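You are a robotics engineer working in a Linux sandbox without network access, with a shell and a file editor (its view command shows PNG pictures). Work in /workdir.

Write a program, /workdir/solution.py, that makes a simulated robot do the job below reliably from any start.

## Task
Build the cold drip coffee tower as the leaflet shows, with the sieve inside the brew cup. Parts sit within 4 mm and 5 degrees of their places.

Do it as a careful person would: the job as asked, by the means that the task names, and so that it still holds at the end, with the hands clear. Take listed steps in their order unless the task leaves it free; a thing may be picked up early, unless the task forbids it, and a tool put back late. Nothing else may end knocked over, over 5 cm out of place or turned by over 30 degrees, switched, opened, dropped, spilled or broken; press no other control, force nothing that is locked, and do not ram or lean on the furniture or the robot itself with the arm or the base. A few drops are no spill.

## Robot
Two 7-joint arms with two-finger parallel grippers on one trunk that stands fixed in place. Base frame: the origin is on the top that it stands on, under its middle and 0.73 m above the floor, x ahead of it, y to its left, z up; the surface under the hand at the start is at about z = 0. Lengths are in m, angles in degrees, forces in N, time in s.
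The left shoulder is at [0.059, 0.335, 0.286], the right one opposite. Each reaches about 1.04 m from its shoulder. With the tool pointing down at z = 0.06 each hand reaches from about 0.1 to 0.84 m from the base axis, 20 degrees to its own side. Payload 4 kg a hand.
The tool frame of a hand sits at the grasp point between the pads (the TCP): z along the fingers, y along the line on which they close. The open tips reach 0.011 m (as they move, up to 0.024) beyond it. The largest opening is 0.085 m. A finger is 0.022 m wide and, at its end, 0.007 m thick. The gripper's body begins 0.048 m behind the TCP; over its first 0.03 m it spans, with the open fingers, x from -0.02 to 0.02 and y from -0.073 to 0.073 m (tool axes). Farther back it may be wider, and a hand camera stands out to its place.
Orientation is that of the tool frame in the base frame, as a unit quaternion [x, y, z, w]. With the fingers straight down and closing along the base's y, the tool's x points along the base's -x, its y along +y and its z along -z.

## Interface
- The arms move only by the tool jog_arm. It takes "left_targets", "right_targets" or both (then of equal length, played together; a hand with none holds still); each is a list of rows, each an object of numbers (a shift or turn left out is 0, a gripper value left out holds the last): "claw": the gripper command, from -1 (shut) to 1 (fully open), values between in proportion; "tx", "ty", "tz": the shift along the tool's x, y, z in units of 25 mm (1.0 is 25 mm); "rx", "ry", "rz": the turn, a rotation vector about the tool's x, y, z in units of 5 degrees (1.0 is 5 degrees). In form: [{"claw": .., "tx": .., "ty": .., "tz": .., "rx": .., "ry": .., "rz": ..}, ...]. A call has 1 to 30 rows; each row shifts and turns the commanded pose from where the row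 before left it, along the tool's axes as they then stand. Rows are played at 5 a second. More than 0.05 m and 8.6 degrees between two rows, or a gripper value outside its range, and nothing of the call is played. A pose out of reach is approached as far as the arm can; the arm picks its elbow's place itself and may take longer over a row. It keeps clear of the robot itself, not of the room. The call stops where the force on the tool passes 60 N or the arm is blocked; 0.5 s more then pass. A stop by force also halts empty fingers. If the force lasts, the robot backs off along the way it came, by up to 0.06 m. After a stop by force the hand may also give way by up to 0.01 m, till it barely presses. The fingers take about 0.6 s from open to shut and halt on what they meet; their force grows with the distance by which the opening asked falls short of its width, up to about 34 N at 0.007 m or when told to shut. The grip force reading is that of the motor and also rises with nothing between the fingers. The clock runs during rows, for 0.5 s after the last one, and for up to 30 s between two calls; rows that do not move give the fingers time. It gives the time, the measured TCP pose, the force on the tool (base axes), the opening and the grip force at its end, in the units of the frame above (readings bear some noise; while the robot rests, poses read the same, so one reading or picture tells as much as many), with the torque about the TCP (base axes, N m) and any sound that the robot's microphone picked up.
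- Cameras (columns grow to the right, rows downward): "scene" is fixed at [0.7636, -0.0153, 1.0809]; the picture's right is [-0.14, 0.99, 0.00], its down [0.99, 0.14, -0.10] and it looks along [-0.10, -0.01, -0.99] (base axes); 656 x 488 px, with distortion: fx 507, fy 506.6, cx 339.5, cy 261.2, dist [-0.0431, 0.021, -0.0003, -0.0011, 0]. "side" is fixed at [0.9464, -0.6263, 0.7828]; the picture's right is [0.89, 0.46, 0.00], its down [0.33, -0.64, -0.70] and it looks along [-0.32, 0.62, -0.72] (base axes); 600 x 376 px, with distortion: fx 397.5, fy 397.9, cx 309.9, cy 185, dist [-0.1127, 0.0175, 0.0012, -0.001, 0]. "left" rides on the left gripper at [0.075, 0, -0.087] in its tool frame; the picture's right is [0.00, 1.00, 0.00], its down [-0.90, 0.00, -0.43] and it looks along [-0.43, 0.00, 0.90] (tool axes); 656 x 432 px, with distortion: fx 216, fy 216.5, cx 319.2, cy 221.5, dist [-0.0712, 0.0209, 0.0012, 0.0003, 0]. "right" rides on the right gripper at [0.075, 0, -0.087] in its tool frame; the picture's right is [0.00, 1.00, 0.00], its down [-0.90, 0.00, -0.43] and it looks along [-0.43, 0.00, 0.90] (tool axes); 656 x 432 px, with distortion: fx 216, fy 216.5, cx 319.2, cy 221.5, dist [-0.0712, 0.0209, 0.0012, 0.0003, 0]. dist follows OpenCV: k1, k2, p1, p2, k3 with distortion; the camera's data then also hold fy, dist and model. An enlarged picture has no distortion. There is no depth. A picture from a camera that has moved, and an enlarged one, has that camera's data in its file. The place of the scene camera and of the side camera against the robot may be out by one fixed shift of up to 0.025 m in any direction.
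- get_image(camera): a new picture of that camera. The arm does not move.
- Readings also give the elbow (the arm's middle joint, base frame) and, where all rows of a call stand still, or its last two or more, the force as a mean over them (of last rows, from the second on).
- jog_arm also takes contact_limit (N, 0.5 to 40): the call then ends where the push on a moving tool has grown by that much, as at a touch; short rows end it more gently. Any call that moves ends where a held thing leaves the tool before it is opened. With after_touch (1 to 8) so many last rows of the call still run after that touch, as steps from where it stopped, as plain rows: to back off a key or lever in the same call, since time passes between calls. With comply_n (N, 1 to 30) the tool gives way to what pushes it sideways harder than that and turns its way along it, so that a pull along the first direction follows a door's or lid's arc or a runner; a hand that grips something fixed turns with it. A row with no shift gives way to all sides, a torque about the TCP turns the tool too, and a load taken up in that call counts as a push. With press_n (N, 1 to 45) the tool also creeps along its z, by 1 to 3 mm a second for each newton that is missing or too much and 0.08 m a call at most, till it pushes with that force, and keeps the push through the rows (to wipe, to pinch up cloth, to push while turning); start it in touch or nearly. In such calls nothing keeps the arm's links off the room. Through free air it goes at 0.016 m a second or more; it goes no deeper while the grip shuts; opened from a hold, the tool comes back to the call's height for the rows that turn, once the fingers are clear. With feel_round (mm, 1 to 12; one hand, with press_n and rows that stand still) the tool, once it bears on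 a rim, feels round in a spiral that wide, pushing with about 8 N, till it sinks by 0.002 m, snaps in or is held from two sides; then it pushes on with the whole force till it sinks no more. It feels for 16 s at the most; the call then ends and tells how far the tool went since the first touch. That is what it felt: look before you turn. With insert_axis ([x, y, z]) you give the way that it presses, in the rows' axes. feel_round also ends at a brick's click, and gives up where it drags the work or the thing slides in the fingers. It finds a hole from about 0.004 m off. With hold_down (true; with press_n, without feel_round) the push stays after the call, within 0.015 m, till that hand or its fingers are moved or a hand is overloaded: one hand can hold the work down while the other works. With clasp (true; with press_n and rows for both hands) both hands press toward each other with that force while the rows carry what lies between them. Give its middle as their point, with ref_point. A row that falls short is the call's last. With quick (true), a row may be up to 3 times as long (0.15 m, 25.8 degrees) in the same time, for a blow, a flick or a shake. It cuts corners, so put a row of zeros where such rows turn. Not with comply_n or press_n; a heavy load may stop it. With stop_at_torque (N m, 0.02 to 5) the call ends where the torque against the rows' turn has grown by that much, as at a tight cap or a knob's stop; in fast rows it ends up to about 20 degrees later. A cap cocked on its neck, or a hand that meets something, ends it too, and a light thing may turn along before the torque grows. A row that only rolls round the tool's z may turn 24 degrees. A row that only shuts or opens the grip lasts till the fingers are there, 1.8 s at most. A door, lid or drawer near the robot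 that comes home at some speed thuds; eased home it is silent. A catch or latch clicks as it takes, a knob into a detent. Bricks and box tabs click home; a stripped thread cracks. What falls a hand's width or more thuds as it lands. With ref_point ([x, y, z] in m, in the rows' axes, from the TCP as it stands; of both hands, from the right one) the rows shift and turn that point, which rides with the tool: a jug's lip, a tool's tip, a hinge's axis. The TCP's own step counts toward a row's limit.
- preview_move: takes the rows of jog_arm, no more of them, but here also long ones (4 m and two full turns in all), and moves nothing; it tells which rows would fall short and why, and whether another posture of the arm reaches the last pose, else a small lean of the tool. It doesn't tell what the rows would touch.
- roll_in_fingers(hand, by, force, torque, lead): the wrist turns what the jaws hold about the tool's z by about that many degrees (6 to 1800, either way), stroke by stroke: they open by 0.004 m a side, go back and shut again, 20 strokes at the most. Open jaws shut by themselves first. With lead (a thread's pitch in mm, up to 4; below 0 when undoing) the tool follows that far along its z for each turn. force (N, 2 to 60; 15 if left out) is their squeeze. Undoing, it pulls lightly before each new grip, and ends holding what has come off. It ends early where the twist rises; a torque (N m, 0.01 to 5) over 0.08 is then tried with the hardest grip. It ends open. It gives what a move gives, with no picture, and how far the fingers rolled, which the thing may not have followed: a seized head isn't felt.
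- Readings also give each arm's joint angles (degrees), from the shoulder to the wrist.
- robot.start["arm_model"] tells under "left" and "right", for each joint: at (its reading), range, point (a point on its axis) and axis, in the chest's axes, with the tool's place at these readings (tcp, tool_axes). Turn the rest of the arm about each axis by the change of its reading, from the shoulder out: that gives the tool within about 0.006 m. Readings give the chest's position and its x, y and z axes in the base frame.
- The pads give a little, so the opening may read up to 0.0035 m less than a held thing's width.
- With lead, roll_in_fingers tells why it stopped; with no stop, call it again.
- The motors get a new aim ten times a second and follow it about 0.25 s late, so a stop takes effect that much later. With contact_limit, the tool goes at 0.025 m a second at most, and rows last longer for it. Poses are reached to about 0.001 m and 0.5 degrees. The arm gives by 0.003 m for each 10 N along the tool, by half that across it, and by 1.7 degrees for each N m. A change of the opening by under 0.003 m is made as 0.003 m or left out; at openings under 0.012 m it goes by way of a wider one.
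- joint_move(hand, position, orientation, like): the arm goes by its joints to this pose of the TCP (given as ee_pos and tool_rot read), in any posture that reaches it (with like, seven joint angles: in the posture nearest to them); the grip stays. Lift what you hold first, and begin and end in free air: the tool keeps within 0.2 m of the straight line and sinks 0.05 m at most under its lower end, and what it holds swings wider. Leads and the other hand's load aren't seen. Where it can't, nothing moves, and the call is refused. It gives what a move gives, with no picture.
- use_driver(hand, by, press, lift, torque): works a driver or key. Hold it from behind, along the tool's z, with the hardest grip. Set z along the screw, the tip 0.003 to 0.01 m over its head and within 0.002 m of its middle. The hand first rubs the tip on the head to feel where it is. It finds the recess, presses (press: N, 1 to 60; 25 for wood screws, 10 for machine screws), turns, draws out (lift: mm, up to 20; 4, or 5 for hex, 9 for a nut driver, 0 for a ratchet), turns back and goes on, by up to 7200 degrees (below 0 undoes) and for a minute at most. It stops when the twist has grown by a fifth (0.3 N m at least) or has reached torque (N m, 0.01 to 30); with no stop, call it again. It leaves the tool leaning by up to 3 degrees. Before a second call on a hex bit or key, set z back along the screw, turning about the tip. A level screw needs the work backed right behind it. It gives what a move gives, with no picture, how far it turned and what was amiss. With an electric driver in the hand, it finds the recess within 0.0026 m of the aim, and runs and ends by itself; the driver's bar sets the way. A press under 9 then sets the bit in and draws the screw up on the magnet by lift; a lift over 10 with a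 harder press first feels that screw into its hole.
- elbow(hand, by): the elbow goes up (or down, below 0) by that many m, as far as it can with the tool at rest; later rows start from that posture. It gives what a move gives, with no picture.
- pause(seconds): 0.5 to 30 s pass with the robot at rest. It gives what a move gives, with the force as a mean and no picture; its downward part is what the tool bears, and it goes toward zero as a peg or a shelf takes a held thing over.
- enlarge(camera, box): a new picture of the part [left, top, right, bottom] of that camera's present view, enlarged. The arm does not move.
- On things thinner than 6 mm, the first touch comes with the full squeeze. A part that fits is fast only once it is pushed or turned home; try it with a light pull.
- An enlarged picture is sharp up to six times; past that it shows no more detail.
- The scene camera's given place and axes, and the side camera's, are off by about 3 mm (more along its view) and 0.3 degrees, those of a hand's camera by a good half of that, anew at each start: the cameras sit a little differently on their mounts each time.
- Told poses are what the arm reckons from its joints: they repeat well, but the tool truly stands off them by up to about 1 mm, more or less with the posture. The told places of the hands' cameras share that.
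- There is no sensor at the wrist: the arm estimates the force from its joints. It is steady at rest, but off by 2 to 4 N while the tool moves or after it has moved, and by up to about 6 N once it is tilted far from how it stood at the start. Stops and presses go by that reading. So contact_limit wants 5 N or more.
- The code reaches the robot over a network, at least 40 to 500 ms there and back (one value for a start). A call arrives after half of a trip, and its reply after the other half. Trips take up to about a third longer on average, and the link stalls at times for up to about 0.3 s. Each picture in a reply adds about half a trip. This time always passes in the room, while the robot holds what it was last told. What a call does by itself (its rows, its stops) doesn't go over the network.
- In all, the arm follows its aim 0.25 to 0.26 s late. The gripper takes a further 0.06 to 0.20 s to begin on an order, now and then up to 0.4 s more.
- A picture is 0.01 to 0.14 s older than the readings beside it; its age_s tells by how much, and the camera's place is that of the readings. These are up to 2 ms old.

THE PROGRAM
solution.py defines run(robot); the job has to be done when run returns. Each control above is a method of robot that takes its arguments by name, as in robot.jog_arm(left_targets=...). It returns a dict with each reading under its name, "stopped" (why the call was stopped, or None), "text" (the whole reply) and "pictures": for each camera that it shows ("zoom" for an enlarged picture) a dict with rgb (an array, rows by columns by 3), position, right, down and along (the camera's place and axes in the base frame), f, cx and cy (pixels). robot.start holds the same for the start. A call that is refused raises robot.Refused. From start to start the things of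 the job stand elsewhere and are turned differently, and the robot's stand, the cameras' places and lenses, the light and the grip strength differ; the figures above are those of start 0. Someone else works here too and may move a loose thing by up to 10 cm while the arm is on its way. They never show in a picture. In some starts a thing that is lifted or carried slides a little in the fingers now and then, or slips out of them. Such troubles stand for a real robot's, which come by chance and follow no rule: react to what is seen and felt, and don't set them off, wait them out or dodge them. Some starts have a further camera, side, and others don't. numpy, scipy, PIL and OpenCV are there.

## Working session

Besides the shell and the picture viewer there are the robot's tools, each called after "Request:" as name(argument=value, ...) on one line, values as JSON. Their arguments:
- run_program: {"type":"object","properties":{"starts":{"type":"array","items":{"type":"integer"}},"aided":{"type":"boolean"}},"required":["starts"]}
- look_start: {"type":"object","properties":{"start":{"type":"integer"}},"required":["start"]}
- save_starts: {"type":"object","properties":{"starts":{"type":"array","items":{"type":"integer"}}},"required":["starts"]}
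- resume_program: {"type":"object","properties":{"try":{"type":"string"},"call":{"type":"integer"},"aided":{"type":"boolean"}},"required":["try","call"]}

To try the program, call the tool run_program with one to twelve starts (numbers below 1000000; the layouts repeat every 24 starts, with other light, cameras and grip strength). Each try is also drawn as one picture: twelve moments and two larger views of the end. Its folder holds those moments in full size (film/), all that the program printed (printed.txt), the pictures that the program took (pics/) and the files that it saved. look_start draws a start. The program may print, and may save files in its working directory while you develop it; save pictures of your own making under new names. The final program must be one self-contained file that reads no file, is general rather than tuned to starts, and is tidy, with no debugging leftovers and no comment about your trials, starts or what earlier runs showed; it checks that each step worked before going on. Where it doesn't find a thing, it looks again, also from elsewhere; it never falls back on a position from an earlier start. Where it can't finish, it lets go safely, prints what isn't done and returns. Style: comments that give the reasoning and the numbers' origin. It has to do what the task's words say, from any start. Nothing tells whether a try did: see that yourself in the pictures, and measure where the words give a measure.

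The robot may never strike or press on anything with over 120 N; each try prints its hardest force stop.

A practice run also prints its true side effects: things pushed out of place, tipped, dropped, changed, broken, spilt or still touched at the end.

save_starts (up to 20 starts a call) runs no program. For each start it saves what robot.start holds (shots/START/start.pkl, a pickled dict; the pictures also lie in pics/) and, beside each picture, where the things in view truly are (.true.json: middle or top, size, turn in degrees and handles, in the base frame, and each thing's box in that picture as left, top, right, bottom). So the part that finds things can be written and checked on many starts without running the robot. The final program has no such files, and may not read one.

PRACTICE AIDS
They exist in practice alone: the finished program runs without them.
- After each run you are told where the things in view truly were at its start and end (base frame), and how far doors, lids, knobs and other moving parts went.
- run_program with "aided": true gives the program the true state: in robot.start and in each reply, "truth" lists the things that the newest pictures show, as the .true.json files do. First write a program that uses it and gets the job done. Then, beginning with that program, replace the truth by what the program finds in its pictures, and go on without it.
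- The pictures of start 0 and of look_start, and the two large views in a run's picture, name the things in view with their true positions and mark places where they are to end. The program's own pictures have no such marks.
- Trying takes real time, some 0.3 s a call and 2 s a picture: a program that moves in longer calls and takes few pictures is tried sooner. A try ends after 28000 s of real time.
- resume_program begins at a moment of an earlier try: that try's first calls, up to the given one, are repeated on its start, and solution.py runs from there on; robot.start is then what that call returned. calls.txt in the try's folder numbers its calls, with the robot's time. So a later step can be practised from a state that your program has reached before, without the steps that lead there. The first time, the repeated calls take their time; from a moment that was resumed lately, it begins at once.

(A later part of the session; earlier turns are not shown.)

```bash
cd /workdir; ls; ls src dev runs; wc -l src/*.py devlib.py dev/*.py; cat src/a_head.py src/b_shapes.py
```

```text
cal9.pkl
dev
devlib.py
meas1.py
mont.py
pics
runs
shots
showpk.py
solution.py
src
start0
sum.py
sum2.py
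t1.py
t2.py
t3.py
t4.py
dev:
e1.py
e2.py
e3.py
e4.py
lib0.py

runs:
001_start0
004_start2
005_start2
006_start2
007_start2
008_start20
009_start2

src:
a_head.py
b_shapes.py
c_vision.py
   80 src/a_head.py
  123 src/b_shapes.py
  283 src/c_vision.py
   22 devlib.py
   16 dev/e1.py
   36 dev/e2.py
   46 dev/e3.py
   30 dev/e4.py
   78 dev/lib0.py
  714 total
"""Builds the cold drip coffee tower."""
import cv2
import numpy as np
from scipy.spatial.transform import Rotation

MM = 0.001
DEG = np.pi / 180
UP = np.array([0.0, 0.0, 1.0])
HANDS = ("left", "right")


# ---------------------------------------------------------------- geometry

def norm(v):
    return np.linalg.norm(v, axis=-1)


def unit(v):
    v = np.asarray(v, float)
    return v / np.maximum(norm(v), 1e-12)[..., None]


def turn(vector):
    """The matrix of a rotation vector (radians)."""
    return Rotation.from_rotvec(vector).as_matrix()


def turn_between(a, b):
    """The rotation vector, in the axes of a, that takes orientation a to b."""
    return Rotation.from_matrix(a.T @ b).as_rotvec()


def angle(a, b):
    return np.arccos(np.clip(np.sum(unit(a) * unit(b), -1), -1, 1))


def frame_on(axis, hint=(1.0, 0.0, 0.0)):
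    """A frame with its z along axis and its x as near to hint as it can be."""
    z = unit(axis)
    x = np.asarray(hint, float) - z * (z @ hint)
    x = unit(x if norm(x) > 1e-3 else np.cross(z, (0.3, 0.9, 0.1)))
    return np.stack([x, np.cross(z, x), z], 1)


def around(count, start=0.0):
    """So many unit vectors evenly round the z axis."""
    t = start + np.arange(count) * 2 * np.pi / count
    return np.stack([np.cos(t), np.sin(t), 0 * t], 1)


class Pose:
    """A place p and an orientation R; a * b is b as seen from a's parent."""

    def __init__(self, p, R=np.eye(3)):
        self.p, self.R = np.array(p, float), np.array(R, float)

    def __mul__(self, other):
        return Pose(self.at(other.p), self.R @ other.R)

    @property
    def axis(self):
        return self.R[:, 2]

    def inverse(self):
        return Pose(-self.R.T @ self.p, self.R.T)

    def at(self, local):
        return np.asarray(local) @ self.R.T + self.p

    def local(self, points):
        return (np.asarray(points) - self.p) @ self.R

    def shifted(self, by):
        return Pose(self.p + by, self.R)

    def twisted(self, twist):
        """Shifted by twist[:3] and turned about its own origin by twist[3:]."""
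        return Pose(self.p + twist[:3], turn(twist[3:]) @ self.R)


# ---------------------------------------------------------------- the parts

class Shape:
    """A turned part. All figures are given in mm, with z = 0 at the part's lower end.

    outline: its (r, z) section, counter-clockwise from the axis at the bottom.
    solids:  (inner r, outer r, z0, z1) of the tubes that stand for it when clearance is reckoned.
    paint:   (colour, r, z) of spots on the outline that tell it from other round things.
    grips:   (width, z0, z1) of the stretches that the pads may hold, the best first.
    faint:   corners of the outline that show no edge to be trusted.
    opaque:  the section that blocks the view, where part of it is glass.
    holes:   radius of the three post holes on the pitch circle.
    """

    def __init__(self, name, outline, solids, paint, grips=(), faint=(), opaque=None, holes=None):
        self.name = name
        self.outline = np.array(outline, float) * MM
        self.solids = np.array(solids, float) * MM
        self.paint = [(colour, r * MM, z * MM) for colour, r, z in paint]
        self.grips = np.array(grips, float).reshape(-1, 3) * MM
        self.corners = [c for c, raw in zip(self.outline, outline) if raw[0] > 0 and raw not in faint]
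        self.holes = holes and holes * MM
        self.radius, self.height = self.outline.max(0)
        # The section is drawn on a 0.2 mm raster and shrunk by one cell,
        # so that a ray which only grazes the part is not blocked by it.
        self.cell = 0.2 * MM
        section = np.zeros((int(self.height / self.cell) + 4, int(self.radius / self.cell) + 4), np.uint8)
        for polygon in opaque or [outline]:
            cv2.fillPoly(section, [np.round(np.array(polygon) * MM / self.cell + (0, 1)).astype(np.int32)], 1)
        self.section = cv2.erode(section, np.ones((3, 3), np.uint8), borderType=cv2.BORDER_REPLICATE) > 0

    def blocks(self, points, eye):
        """Which points (part frame) the part hides from the eye."""
        centre = UP * self.height / 2
        bound = np.hypot(self.radius, self.height / 2)
        way = unit(eye - points)
        nearest = np.sum((centre - points) * way, 1)
        half = bound ** 2 - norm(points + nearest[:, None] * way - centre) ** 2
        near = np.flatnonzero((half > 0) & (nearest > -bound))
        half = np.sqrt(half[near])
        first, last = np.maximum(nearest[near] - half, 0.5 * MM), nearest[near] + half
        # Steps are finest at the start of a ray, where thin walls next to the point lie.
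        steps = first[:, None] + (last - first)[:, None] * np.linspace(0, 1, 64) ** 1.5
        q = points[near, None] + steps[..., None] * way[near, None]
        rows = np.clip(np.round(q[..., 2] / self.cell).astype(int) + 1, 0, self.section.shape[0] - 1)
        cols = np.minimum(np.round(np.hypot(q[..., 0], q[..., 1]) / self.cell).astype(int), self.section.shape[1] - 1)
        hidden = np.zeros(len(points), bool)
        hidden[near] = self.section[rows, cols].any(1) & (last > first)
        return hidden

    def edges(self, eye, spacing):
        """Points and tangents (part frame) along the creases and side outlines seen from the eye."""
        points, tangents = [], []
        circles = [(r, UP * z) for r, z in self.corners]
        if self.holes:
            faces = {z for r, z in self.outline if r == self.radius}
            face = max(faces) if eye[2] > 0 else min(faces)
            circles += [(self.holes, PITCH * way + UP * face) for way in around(3)]
        for r, centre in circles:
            ways = around(int(np.clip(2 * np.pi * r / spacing, 12, 120)))
            points.append(centre + r * ways)
            tangents.append(np.cross(UP, ways))
        distance, bearing = np.hypot(eye[0], eye[1]), np.arctan2(eye[1], eye[0])
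        for (r0, z0), (r1, z1) in zip(self.outline, self.outline[1:]):
            if z1 - z0 < 2 * MM or min(r0, r1) == 0:
                continue
            # The outline lies where the wall's normal is square to the line of sight.
            cosine = (r0 + (r1 - r0) / (z1 - z0) * (eye[2] - z0)) / max(distance, 1e-6)
            if abs(cosine) >= 1:
                continue
            for side in (-1, 1):
                way = around(1, bearing + side * np.arccos(cosine))[0]
                a, b = r0 * way + UP * z0, r1 * way + UP * z1
                count = int(np.clip(norm(np.cross(b - a, unit(eye - a))) / spacing, 1, 40))
                points.append(a + (b - a) * ((np.arange(count) + 0.5) / count)[:, None])
                tangents.append(np.tile(unit(b - a), (count, 1)))
        points, tangents = np.concatenate(points), np.concatenate(tangents)
        seen = ~self.blocks(points, eye)
        return points[seen], tangents[seen]


# The sizes were measured on enlarged pictures of the parts.
PITCH = 60 * MM  # radius of the circle on which the three posts stand
BASE = Shape("base", [(0, 0), (80, 0), (80, 20), (35, 20), (35, 25), (33.5, 25), (31.5, 22), (31.5, 20), (0, 20)],
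             [(0, 80, 0, 20), (31.5, 35, 20, 25)], [("dark", 50, 20), ("dark", 72, 20), ("dark", 15, 20)],
             faint=[(80, 0), (31.5, 22)], holes=6.5)
CARAFE = Shape("carafe", [(0, 0), (28, 0), (30, 3), (30, 50), (22.5, 67), (22.5, 82), (17.5, 82), (17.5, 67)],
               [(0, 30, 0, 60), (0, 23, 60, 82)], [("black", 20, 82)], [(45, 67, 82), (60, 5, 50)],
               faint=[(28, 0), (30, 3), (30, 50)], opaque=[[(17.5, 67), (22.5, 67), (22.5, 82), (17.5, 82)]])
LONG_POST = Shape("long post", [(0, 0), (4, 0), (6, 3), (6, 14), (11, 14), (11, 130), (4.5, 130), (4.5, 147),
                                (2.5, 152), (0, 152)],
                  [(0, 6, 0, 14), (0, 11, 14, 130), (0, 4.5, 130, 152)],
                  [("light", 11, 40), ("light", 11, 75), ("light", 11, 110), ("light", 9, 130)], [(22, 14, 130)],
                  faint=[(6, 3), (4.5, 147)])
RING = Shape("ring", [(27, 0), (78, 0), (78, 9), (27, 9), (27, 0)], [(27, 78, 0, 9)],
             [("dark", 36, 9), ("dark", 72, 9), ("dark", 36, 0), ("dark", 72, 0)], [(51, 0, 9)], holes=5.5)
CUP = Shape("cup", [(0, 0), (24, 0), (26, 3), (26, 28), (32, 28), (32, 32), (26, 32), (26, 60), (24.5, 60), (23.5, 58),
                    (23.5, 3), (0, 3)],
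            [(23.5, 26, 3, 60), (0, 26, 0, 3), (26, 32, 28, 32)], [("grey", 29, 32), ("grey", 25, 60), ("grey", 12, 3)],
            [(52, 32, 60)], faint=[(24, 0), (23.5, 58)])
SIEVE = Shape("sieve", [(0, 0), (22, 0), (22, 3), (3, 3), (3, 30), (7, 30), (7, 44), (0, 44)],
              [(0, 22, 0, 3), (0, 3, 3, 30), (0, 7, 30, 44)], [("grey", 20, 3), ("grey", 12, 3)], [(14, 30, 44)])
DISH = Shape("dish", [(0, 0), (22.5, 0), (22.5, 6), (27, 6), (27, 22), (23.5, 22), (23.5, 9), (20, 9), (20, 3), (0, 3)],
             [(0, 22.5, 0, 6), (0, 27, 6, 22)], [("grey", 25, 22), ("grey", 4, 3), ("grey", 14, 3)], [(54, 6, 22)])
SHORT_POST = Shape("short post", [(0, 15), (5.2, 15), (5.2, 2), (6.7, 0), (11, 0), (11, 85), (4.5, 85), (4.5, 94),
                                  (2.5, 99), (0, 99)],
                   [(0, 11, 0, 85), (0, 4.5, 85, 99)],
                   [("dark", 11, 20), ("dark", 11, 45), ("dark", 11, 70), ("dark", 9, 85)], [(22, 0, 85)],
                   faint=[(5.2, 15), (5.2, 2), (4.5, 94)])
RESERVOIR = Shape("reservoir", [(0, 0), (3, 0), (5, 5), (5, 16), (24, 16), (26, 20), (26, 29), (30, 29), (30, 104),
                                (27.5, 104), (27.5, 33), (0, 33)],
                  [(0, 5, 0, 16), (0, 26, 16, 29), (0, 30, 29, 33), (27.5, 30, 33, 104)],
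                  [("blue", 30, 40), ("blue", 30, 60), ("blue", 30, 80), ("blue", 14, 33)], [(60, 33, 104)],
                  faint=[(5, 5), (26, 20), (27.5, 33)],
                  opaque=[[(0, 0), (3, 0), (5, 5), (5, 16), (24, 16), (26, 20), (26, 29), (30, 29), (30, 33), (0, 33)]])
LID = Shape("lid", [(3.6, 0), (24.7, 0), (26.5, 2.5), (26.5, 7), (30, 7), (30, 19), (5.6, 19), (3.6, 16.5), (3.6, 0)],
            [(3.6, 26.5, 0, 7), (3.6, 30, 7, 19)], [("light", 11, 19), ("light", 24, 19), ("light", 11, 0), ("light", 21, 0)],
            [(60, 7, 19)], faint=[(26.5, 2.5)])
ROD = Shape("rod", [(0, 0), (1, 0), (3, 6), (3, 81), (8, 81), (8, 97), (0, 97)], [(0, 3, 0, 81), (0, 8, 81, 97)],
            [("light", 4, 97), ("light", 8, 89)], [(16, 81, 97)], faint=[(1, 0), (3, 6)])
STAND = Shape("stand", [(17, 0), (30, 0), (30, 17), (17, 17), (17, 0)], [(17, 30, 0, 17)], [("light", 24, 17)])
```

```bash
cd /workdir; cat src/c_vision.py; cat devlib.py
```

```text
# ---------------------------------------------------------------- seeing

DIRECTIONS = 8  # an edge's direction is told in steps of 22.5 degrees
COLOURS = ("mat", "dark", "light", "grey", "blue", "black")


class Thing:
    """A shape at a pose. A thing that is held has its pose kept up by the hand."""

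    def __init__(self, shape, pose):
        self.shape, self.pose = shape, pose
        self.placed = False

    @property
    def middle(self):
        return self.pose.at(UP * self.shape.height / 2)


class Camera:
    """What is learnt about one camera: how it sits off its told place, and the mat's colour in it."""

    def __init__(self, name):
        self.name = name
        self.error = np.zeros(6)  # shift and turn in the camera's own axes
        self.mat = None


class View:
    """An enlarged picture, which has no distortion, and whatever of the hand stands in front of it."""

    def __init__(self, picture, camera, hand_hides=None):
        self.camera, self.hand_hides = camera, hand_hides
        self.told = camera_pose(picture)
        self.f, self.centre = picture["f"], np.array([picture["cx"], picture["cy"]])
        self.rgb = np.asarray(picture["rgb"], np.float32) / 255
        self.size = np.array(self.rgb.shape[1::-1])
        # The root evens out the contrast between the dark and the bright parts.
        self.tone = cv2.GaussianBlur(np.sqrt(self.rgb + 0.01), (0, 0), 0.8)
        self.layers_at = {}

    @property
    def pose(self):
        return self.told * Pose(self.camera.error[:3], turn(self.camera.error[3:]))

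    def project(self, points):
        q = self.pose.local(points)
        return q[..., :2] / np.maximum(q[..., 2:], 1e-3) * self.f + self.centre

    def slopes(self, points):
        """Pixels per metre that each point moves along each base axis: N x 2 x 3."""
        pose = self.pose
        q = pose.local(points)
        depth = np.maximum(q[:, 2], 1e-3)[:, None, None]
        return self.f / depth * (pose.R.T[None, :2] - q[:, :2, None] / depth * pose.R[:, 2])

    def scale(self, point):
        """Pixels per metre at that point."""
        return self.f / max(self.pose.local(point)[2], 0.03)

    def on_level(self, pixels, z):
        """Where the rays through these pixels meet the level z."""
        pose = self.pose
        rays = np.c_[(np.atleast_2d(pixels) - self.centre) / self.f, np.ones(len(np.atleast_2d(pixels)))] @ pose.R.T
        return pose.p + rays * ((z - pose.p[2]) / np.minimum(rays[:, 2], -1e-3))[:, None]

    def shows(self, points, others=(), margin=3):
        pixels = self.project(points)
        seen = np.all((pixels > margin) & (pixels < self.size - 1 - margin), 1)
        eye = self.pose.p
        for other in others:
            seen &= ~other.shape.blocks(other.pose.local(points), other.pose.local(eye))
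        if self.hand_hides:
            seen &= ~self.hand_hides(points, eye)
        return seen

    def edges(self, shape, pose, others=(), spacing=5):
        """The part's visible edge points, with their pixels and their normals in the picture."""
        step = spacing / self.scale(pose.at(UP * shape.height / 2))
        points, tangents = shape.edges(pose.local(self.pose.p), step)
        points, tangents = pose.at(points), tangents @ pose.R.T
        seen = self.shows(points, others)
        points, tangents = points[seen], tangents[seen]
        along = unit(np.einsum("nij,nj->ni", self.slopes(points), tangents))
        return points, self.project(points), along[:, ::-1] * (1, -1)

    def layers(self, shrink):
        """Maps from 0 to 1, made so many times smaller: one for each edge direction, then one for each colour."""
        if shrink not in self.layers_at:
            tone, rgb = (cv2.resize(image, None, fx=1 / shrink, fy=1 / shrink, interpolation=cv2.INTER_AREA)
                         for image in (self.tone, self.rgb))
            gx, gy = (cv2.Sobel(tone, cv2.CV_32F, *order) / 8 for order in ((1, 0), (0, 1)))
            c, s = (gx * gx - gy * gy).mean(2), 2 * (gx * gy).mean(2)
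            power = np.hypot(c, s) + 1e-12
            strength = power ** 0.5
            strength = strength ** 2 / (strength ** 2 + (0.004 + 3 * np.median(strength)) ** 2)
            maps = []
            for twice in np.arange(DIRECTIONS) * 2 * np.pi / DIRECTIONS:
                facing = np.maximum((c * np.cos(twice) + s * np.sin(twice)) / power, 0)
                maps.append(cv2.GaussianBlur((strength * facing ** 2).astype(np.float32), (0, 0), 0.7))
            self.layers_at[shrink] = np.stack(maps + colour_maps(rgb, self.camera.mat))
        return self.layers_at[shrink]

    def nearest_edges(self, pixels, normals, reach):
        """How far along each normal the best edge within reach (pixels) lies, and how clear it is, from 0 to 1."""
        offsets = np.arange(-reach - 1, reach + 1.01, 0.5)
        line = pixels[:, None] + offsets[None, :, None] * normals[:, None]
        across = 0
        for side in (-1.2, 0, 1.2):
            at = (line + side * normals[:, None, ::-1] * (1, -1)).astype(np.float32)
            across = across + cv2.remap(self.tone, at[..., 0], at[..., 1], cv2.INTER_LINEAR, borderMode=cv2.BORDER_REPLICATE) / 3
        slope = np.sqrt(((across[:, 2:] - across[:, :-2]) ** 2).mean(2))
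        before, here, after = slope[:, :-2], slope[:, 1:-1], slope[:, 2:]
        grain = 0.003 + 2 * np.percentile(slope, 15)
        clear = here ** 2 / (here ** 2 + grain ** 2) * ((here > before) & (here >= after))
        best = np.argmax(clear * np.sqrt(here) * np.exp(-(offsets[2:-2] / reach) ** 2 * 1.5), 1)
        pick = np.arange(len(pixels)), best
        bend = np.minimum(before[pick] - 2 * here[pick] + after[pick], -1e-9)
        return offsets[2:-2][best] + np.clip(0.25 * (before[pick] - after[pick]) / bend, -0.25, 0.25), clear[pick]


def camera_pose(picture):
    axes = np.stack([picture[key] for key in ("right", "down", "along")], 1)
    return Pose(picture["position"], Rotation.from_matrix(axes).as_matrix())


def tints(rgb):
    """Log ratios of red and of blue to green, and log brightness: the first two hardly change with the light's strength."""
    logs = np.log(rgb + 0.03)
    return logs[..., 0] - logs[..., 1], logs[..., 2] - logs[..., 1], logs.max(-1)


def mat_colour(rgb):
    """The mat is by far the largest green thing in a picture of the table."""
    rgb = cv2.GaussianBlur(np.asarray(rgb, np.float32) / 255, (0, 0), 1.5)
    red, blue, bright = tints(rgb)
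    green = (-red - 0.6 * blue > 0.14) & (red < 0) & (bright > np.log(0.3))
    count, labels, stats, _ = cv2.connectedComponentsWithStats(green.astype(np.uint8))
    if count < 2:
        raise Trouble("the mat is not in sight")
    return np.median(rgb[labels == 1 + np.argmax(stats[1:, cv2.CC_STAT_AREA])], 0)


def colour_maps(rgb, mat):
    """How much each pixel looks like each of COLOURS, taken against the mat so that cast and exposure drop out."""
    def above(value, limit, width):
        return np.clip((value - limit) / width + 0.5, 0, 1)

    red, blue, bright = (here - there for here, there in zip(tints(cv2.GaussianBlur(rgb, (0, 0), 0.8)), tints(mat)))
    wood = above(red - blue, 0.22, 0.1) * above(red, 0.2, 0.1)
    maps = dict(mat=(1 - above(np.abs(red), 0.08, 0.05)) * (1 - above(np.abs(blue), 0.13, 0.08)),
                dark=above(red, 0.2, 0.1) * above(blue + 0.6 * red, 0.08, 0.12),
                light=wood * (1 - above(blue + 0.6 * red, 0.14, 0.12)),
                grey=above(red + blue, 0.12, 0.08) * (1 - above(np.abs(red - blue), 0.2, 0.1)) * above(bright, -0.9, 0.3),
                blue=above(blue - red, 0.25, 0.15),
                black=1 - above(bright, -0.8, 0.3))
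    return [maps[name].astype(np.float32) for name in COLOURS]


def twist_slopes(view, points, origin):
    """Pixels that each point moves for a shift of the part and a turn about origin: N x 2 x 6."""
    slopes = view.slopes(points)
    return np.concatenate([slopes, np.cross((points - origin)[:, None], slopes)], 2)


class Template:
    """What a part at about this pose looks like in one view, to be scored at many poses nearby."""

    def __init__(self, view, shape, pose, others=(), blur=1 * MM, coloured=True):
        self.shrink = max(1.0, round(2 * blur * view.scale(pose.p)) / 2)
        self.layers = view.layers(self.shrink)
        points, _, normals = view.edges(shape, pose, others, spacing=3 * self.shrink)
        layer = np.round(np.arctan2(normals[:, 1], normals[:, 0]) / np.pi * DIRECTIONS).astype(int) % DIRECTIONS
        self.edge_count = len(points)
        if coloured:
            spots = np.concatenate([r * around(12) + UP * z for _, r, z in shape.paint])
            colours = np.repeat([DIRECTIONS + COLOURS.index(colour) for colour, _, _ in shape.paint], 12)
            seen = ~shape.blocks(spots, pose.local(view.pose.p)) & view.shows(pose.at(spots), others)
            points, layer = np.r_[points, pose.at(spots[seen])], np.r_[layer, colours[seen]]
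        self.layer = layer
        self.pixels = (view.project(points) + 0.5) / self.shrink
        self.slopes = twist_slopes(view, points, pose.p) / self.shrink

    def scores(self, twists):
        """From 0 to 1: the share of the edges that are there, lessened where the colours are wrong."""
        if self.edge_count < 12:
            return np.zeros(len(twists))
        at = (self.pixels + (twists @ self.slopes.reshape(-1, 6).T).reshape(len(twists), -1, 2)).astype(np.int32)
        height, width = self.layers.shape[1:]
        values = self.layers[self.layer, np.clip(at[..., 1], 0, height - 1), np.clip(at[..., 0], 0, width - 1)]
        scores = values[:, :self.edge_count].mean(1)
        if values.shape[1] > self.edge_count:
            scores *= 0.3 + 0.7 * values[:, self.edge_count:].mean(1)
        return scores


def grid(reach, step):
    """Level shifts within a square, as twists."""
    line = np.arange(-reach, reach + step / 2, step)
    twists = np.zeros((len(line) ** 2, 6))
    twists[:, 0], twists[:, 1] = np.repeat(line, len(line)), np.tile(line, len(line))
    return twists


def match(view, shape, pose, others, reach):
    """For the visible edge points: their pixel miss, its slopes for a twist of the part, and their weight."""
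    points, pixels, normals = view.edges(shape, pose, others)
    if len(points) == 0:
        return points, np.zeros(0), np.zeros((0, 6)), np.zeros(0)
    miss, clear = view.nearest_edges(pixels, normals, reach)
    slopes = np.einsum("ni,nij->nj", normals, twist_slopes(view, points, pose.p))
    return points, miss, slopes, clear


def robust_weights(miss, clear, reach):
    """Edges along one outline err together, so a view counts as 30 independent points of 0.5 px at the most."""
    weights = clear * np.maximum(1 - (miss / reach) ** 2, 0) ** 2
    return weights * min(1, 30 / max(weights.sum(), 1)) / 0.5 ** 2


def refine(views, shape, pose, freedom, others=(), reaches=(6, 4, 3, 2, 2)):
    """Fits the pose to the edges. The columns of freedom are the twists allowed, each as long as is likely.

    Returns the pose and the share of the visible edges that were found within a pixel.
    """
    amounts = np.zeros(freedom.shape[1])
    for reach in reaches:
        now = pose.twisted(freedom @ amounts)
        normal, right = np.eye(len(amounts)), -amounts
        for view in views:
            _, miss, slopes, clear = match(view, shape, now, others, reach)
            weighted = (slopes @ freedom).T * robust_weights(miss, clear, reach)
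            normal, right = normal + weighted @ slopes @ freedom, right + weighted @ miss
        amounts = amounts + np.linalg.solve(normal, right)
    pose = pose.twisted(freedom @ amounts)
    return pose, agreement(views, shape, pose, others)


def calibrate(views, shape, pose, loose):
    """Fits the camera's error and the pose of one part to its views from several sides.

    A hand camera is told to within about 2 mm and 0.2 degrees, and the arm adds some tenths of a mm at each posture.
    """
    camera = views[0].camera
    mount, wobble = np.diag([2 * MM] * 3 + [0.2 * DEG] * 3), 0.3 * MM
    count = loose.shape[1]
    amounts = np.zeros(count + 6 + 3 * len(views))
    for reach in (14, 10, 7, 5, 3, 2, 2, 2):
        now = pose.twisted(loose @ amounts[:count])
        normal, right = np.eye(len(amounts)), -amounts
        for index, view in enumerate(views):
            own = slice(count + 6 + 3 * index, count + 9 + 3 * index)
            points, miss, slopes, clear = match(view, shape, now.shifted(wobble * amounts[own]), (), reach)
            eye, shift = view.pose, slopes[:, :3]
            rows = np.zeros((len(miss), len(amounts)))
            rows[:, :count] = slopes @ loose
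            rows[:, count:count + 6] = -np.c_[shift @ eye.R, np.cross(points - eye.p, shift) @ eye.R] @ mount
            rows[:, own] = shift * wobble
            weighted = rows.T * robust_weights(miss, clear, reach)
            normal, right = normal + weighted @ rows, right + weighted @ miss
        amounts = amounts + np.linalg.solve(normal, right)
        camera.error = mount @ amounts[count:count + 6]
    return pose.twisted(loose @ amounts[:count])


def agreement(views, shape, pose, others=()):
    found = []
    for view in views:
        _, miss, _, clear = match(view, shape, pose, others, 3)
        found.append(clear * (np.abs(miss) < 1.2))
    found = np.concatenate(found)
    return found.sum() / max(len(found), 25)


def freedom(shift, lean, spin=0.0, R=np.eye(3)):
    """Likely twists along the axes of R: shift is three lengths, lean one or two angles about x and y, spin one about z."""
    sizes = np.r_[shift, np.broadcast_to(lean, 2), spin]
    return (np.kron(np.eye(2), R) * sizes)[:, sizes > 0]


class Trouble(Exception):
    """A step did not work."""


import pickle,glob,json,sys,time
for f in sorted(glob.glob('/workdir/src/*.py')): exec(compile(open(f).read(),f,'exec'))
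from PIL import Image,ImageDraw
np.set_printoptions(precision=4,suppress=True,linewidth=200)
def overlay(view,items,up=1,gamma=0.7,label=''):
    im=cv2.resize((view.rgb**gamma*255).astype(np.uint8),None,fx=up,fy=up,interpolation=cv2.INTER_CUBIC)
    for it in items:
        shape,pose=it[:2]; oth=it[2] if len(it)>2 else ()
        pts,px,nr=view.edges(shape,pose,oth)
        if not len(px): continue
        m,c=view.nearest_edges(px,nr,3)
        for p,mm,cc in zip(px,m,c):
            cv2.circle(im,tuple(np.round(((p+0.5)*up-0.5)*16).astype(int)),int(11*up**0.5),(0,0,255) if abs(mm)<1.2 and cc>0.5 else (255,0,0),-1,cv2.LINE_AA,4)
    cv2.putText(im,label,(3,14),0,0.5,(255,255,0),1)
    return im
def sheet(ims,cols,out='pics/m.png',maxw=2000):
    w=max(i.shape[1] for i in ims);h=max(i.shape[0] for i in ims)
    W=np.zeros((h*((len(ims)+cols-1)//cols),w*cols,3),np.uint8)
    for k,i in enumerate(ims): W[h*(k//cols):h*(k//cols)+i.shape[0],w*(k%cols):w*(k%cols)+i.shape[1]]=i
    W=Image.fromarray(W)
    if W.width>maxw: W=W.resize((maxw,int(W.height*maxw/W.width)),Image.LANCZOS)
    W.save(out)
```

```bash
cd /workdir; cat dev/lib0.py; cat t3.py; ls start0/pics shots/0 shots/0/pics
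```

```text
import numpy as np, pickle, time, cv2
from scipy.spatial.transform import Rotation as Rot
R0=np.diag([-1.,1.,-1.])
def down(yaw=0,pitch=0):
    # yaw about base z; pitch about the tool's y
    return Rot.from_euler('z',yaw,degrees=True).as_matrix()@R0@Rot.from_euler('y',pitch,degrees=True).as_matrix()
class Bot:
    def __init__(s,robot):
        s.r=robot; s.last=robot.start; s.log=[]; s.cmd={h:s.pose(h) for h in('left','right')}
    def pose(s,h):
        return np.array(s.last[h+'_ee_pos']),Rot.from_quat(s.last[h+'_tool_rot']).as_matrix()
    def rows(s,h,p,R,step=0.045,ang=8.0,frm=None):
        p0,Ra=frm or s.cmd[h]
        R=Ra if R is None else R
        rv=Rot.from_matrix(Ra.T@R).as_rotvec()
        d=np.array(p)-p0
        n=int(max(1,np.ceil(np.linalg.norm(d)/step),np.ceil(np.degrees(np.linalg.norm(rv))/ang)))
        out=[];Rc=Ra
        for i in range(n):
            t=Rc.T@d/n/0.025; w=np.degrees(rv)/n/5
            out.append(dict(tx=t[0],ty=t[1],tz=t[2],rx=w[0],ry=w[1],rz=w[2]))
            Rc=Rc@Rot.from_rotvec(rv/n).as_matrix()
        return [{k:float(v) for k,v in o.items()} for o in out]
    def jog(s,h,rows,**kw):
        for i in range(0,len(rows),30):
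            s.last=s.r.jog_arm(**{h+'_targets':rows[i:i+30]},**kw)
            if len(s.last['text'].split('time_s')[0])>2: print('TEXT',s.last['text'].split('time_s')[0])
            if s.last['stopped']: print('STOP',s.last['stopped']); break
        return s.last
    def move(s,h,p,R=None,step=0.045,claw=None,**kw):
        rows=s.rows(h,p,R,step)
        if claw is not None: rows[0]['claw']=claw
        r=s.jog(h,rows+[{}]*(0 if kw else 2),**kw)
        s.cmd[h]=s.pose(h) if r['stopped'] else (np.array(p,float),s.cmd[h][1] if R is None else R)
        if np.linalg.norm(s.pose(h)[0]-s.cmd[h][0])>0.004: print('SHORT',s.cmd[h][0],s.pose(h)[0]); s.cmd[h]=s.pose(h)
        return r
    def grip(s,h,w):
        return s.jog(h,[dict(claw=float(np.clip(w/0.085*2-1,-1,1)))])
    def rep(s,h,tag=''):
        p,R=s.pose(h); L=s.last
        print(tag,h,'t',L['time_s'],p.round(4),'rot',np.degrees(Rot.from_matrix(R@R0.T).as_rotvec()).round(2),'F',L[h+'_ft_force'],'T',L[h+'_ft_torque'],'w',L[h+'_gripper_width'],L[h+'_gripper_force'],'j',L[h+'_joint angles'])
    def zoom(s,cam,P,rad,pic=None):
        pic=pic or s.cam(cam)
        uv=project(pic,np.array([P]))[0]
        d=np.linalg.norm(np.array(P)-pic['position'])
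        r=pic['f']*rad/d
        H,W=pic['rgb'].shape[:2]
        box=[int(max(0,uv[0]-r*W/H)),int(max(0,uv[1]-r)),int(min(W,uv[0]+r*W/H)),int(min(H,uv[1]+r))]
        rr=s.r.enlarge(camera=cam,box=box)
        return rr['pictures']['zoom']
    def cam(s,cam):
        pic=dict(s.r.start['pictures'][cam])
        if cam in('left','right'):
            p0=np.array(s.r.start[cam+'_ee_pos']);Ra=Rot.from_quat(s.r.start[cam+'_tool_rot']).as_matrix()
            p,R=s.pose(cam); M=R@Ra.T
            pic['position']=p+M@(pic['position']-p0)
            for k in('right','down','along'): pic[k]=M@pic[k]
        return pic
def project(pic,P):
    d=np.asarray(P,float)-pic['position']
    z=d@pic['along'];x=d@pic['right']/z;y=d@pic['down']/z
    if 'dist' in pic:
        k1,k2,p1,p2,k3=pic['dist'];r2=x*x+y*y;g=1+k1*r2+k2*r2*r2+k3*r2**3
        x,y=x*g+2*p1*x*y+p2*(r2+2*x*x),y*g+p1*(r2+2*y*y)+2*p2*x*y
    return np.stack([pic['f']*x+pic['cx'],pic.get('fy',pic['f'])*y+pic['cy']],-1)
def truth(robot,name):
    return [t for t in robot.start['truth'] if t['name']==name]

def tip(w): return 0.011+np.sqrt(0.0575**2-(w/2-0.0055)**2)-0.044
CAM=np.array([0.075,0,-0.087])
def look_pose(c,target):
    # tool pose that puts the camera at c, looking at target, camera above the fingers
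    a=np.array(target,float)-c; a/=np.linalg.norm(a)
    r=np.cross(a,[0,0,1.]); r/=np.linalg.norm(r); d=np.cross(a,r)
    C=np.array([[0,1,0],[-0.9026,0,-0.4305],[-0.4305,0,0.9026]]).T
    R=np.stack([r,d,a],1)@C.T
    R=Rot.from_matrix(R).as_matrix()
    return c-R@CAM,R
exec(open('t2.py').read().split("if __name__")[0])
B0=Shape('b',[(0,0),(80,0),(80,20),(0,20)],[(0,80,0,20)],[],faint=[(80,0)],holes=6.4)
V={}
for h in HANDS:
    vs=[View(d[k],cams[h]) for k in d if k.startswith(h+'_base') and not k.endswith('pose')]
    pose=calibrate(vs,B0,Pose([0.55,-0.025,0.008],turn(UP*np.pi)),freedom([5*MM]*3,0.05*DEG,3*DEG))
    print(h,cams[h].error[:3]*1000,cams[h].error[3:]/DEG,pose.p,pose.axis); V[h]=(vs,pose)
def hough(views,pose,r0,r1,z0,z1,sc=10):
    rs=np.arange(r0*5,r1*5)/5000; zs=np.arange(z1*5,z0*5,-1)/5000
    acc=np.zeros((len(zs),len(rs))); w=around(72)
    for v in views:
        g=v.tone; gx=cv2.Sobel(g,cv2.CV_32F,1,0)/8; gy=cv2.Sobel(g,cv2.CV_32F,0,1)/8
        for k in w:
            P=pose.at(rs[None,:,None]*k+zs[:,None,None]*UP); uv=v.project(P).astype(np.float32)
            t=unit(v.slopes(P[len(zs)//2,len(rs)//2][None])[0]@(pose.R@np.cross(UP,k)))
            X=cv2.remap(gx,uv[...,0],uv[...,1],1);Y=cv2.remap(gy,uv[...,0],uv[...,1],1)
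            m=np.sqrt(((X*t[1]-Y*t[0])**2).mean(2)); acc+=m/(m+0.015)
    a=(acc-acc.min())/(acc.max()-acc.min())
    im=cv2.resize((a**1.5*255).astype(np.uint8),None,fx=sc/5,fy=sc/5,interpolation=cv2.INTER_CUBIC); im=np.dstack([im]*3)
    from scipy.ndimage import maximum_filter
    pk=np.argwhere((maximum_filter(a,7)==a)&(a>0.45)); pk=sorted(pk,key=lambda q:-a[tuple(q)])[:9]
    print('   ',[(round(float(rs[j]*1000),1),round(float(zs[i]*1000),1),round(float(a[i,j]),2)) for i,j in pk])
    return im
ims=[]
for h in HANDS: print('base',h); ims.append(hough(*V[h],26,42,12,30))
T={}
for t in d['truth']: T.setdefault(t['name'],[]).append(t)
for key,name,shape,h,rng in[('cup','steel brew cup',CUP,'right',(16,36,-3,65)),('carafe','small carafe',CARAFE,'right',(14,34,-3,86)),('dish','white drip dish',DISH,'left',(14,31,-3,26)),('res','blue water reservoir',RESERVOIR,'left',(22,34,25,108))]:
    t=T[name][0]; pose=Pose([*t['centre'][:2],t['foot_top_z'][0]])
    vs=[View(d[key+str(i)],cams[h]) for i in range(3)]
    p,q=refine(vs,shape,pose,freedom([3*MM,3*MM,0],0)); print(key,(p.p-pose.p)*1000,q)
    hough(vs,p,*rng)
    ims.append(overlay(vs[2],[(shape,p)]))
for key,name,shape,h,i in[('sieve0','coffee sieve',SIEVE,'right',0),('ring0','wooden ring',RING,'right',0),('ring20','wooden ring',RING,'left',1),('lid0','reservoir lid',LID,'left',0),('rod0','brass valve rod',ROD,'left',0)]:
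    t=T[name][i]; pose=Pose([*t['centre'][:2],t['foot_top_z'][0]],turn(UP*np.pi))
    vs=[View(d[key],cams[h])]
    p,q=refine(vs,shape,pose,freedom([3*MM,3*MM,0],0,2*DEG*(shape is RING))); print(key,(p.p-pose.p)*1000,q)
    print('   ',[fitcircle(vs,shape,p,r,z,freez=False) for r,z in shape.corners])
    if shape is RING: print('   holes',[fitcircle(vs,shape,p,RING.holes,0.009,PITCH*w[:2],False) for w in around(3)])
    ims.append(overlay(vs[0],[(shape,p)]))
sheet([i[:,110:550] for i in ims[2:]],4)
shots/0:
pics
start.pkl

shots/0/pics:
000_left.json
000_left.png
000_left.true.json
000_right.json
000_right.png
000_right.true.json
000_scene.json
000_scene.png
000_scene.true.json
000_side.json
000_side.png
000_side.true.json

start0/pics:
000_left.json
000_left.png
000_right.json
000_right.png
000_scene.json
000_scene.png
000_side.json
000_side.png
```

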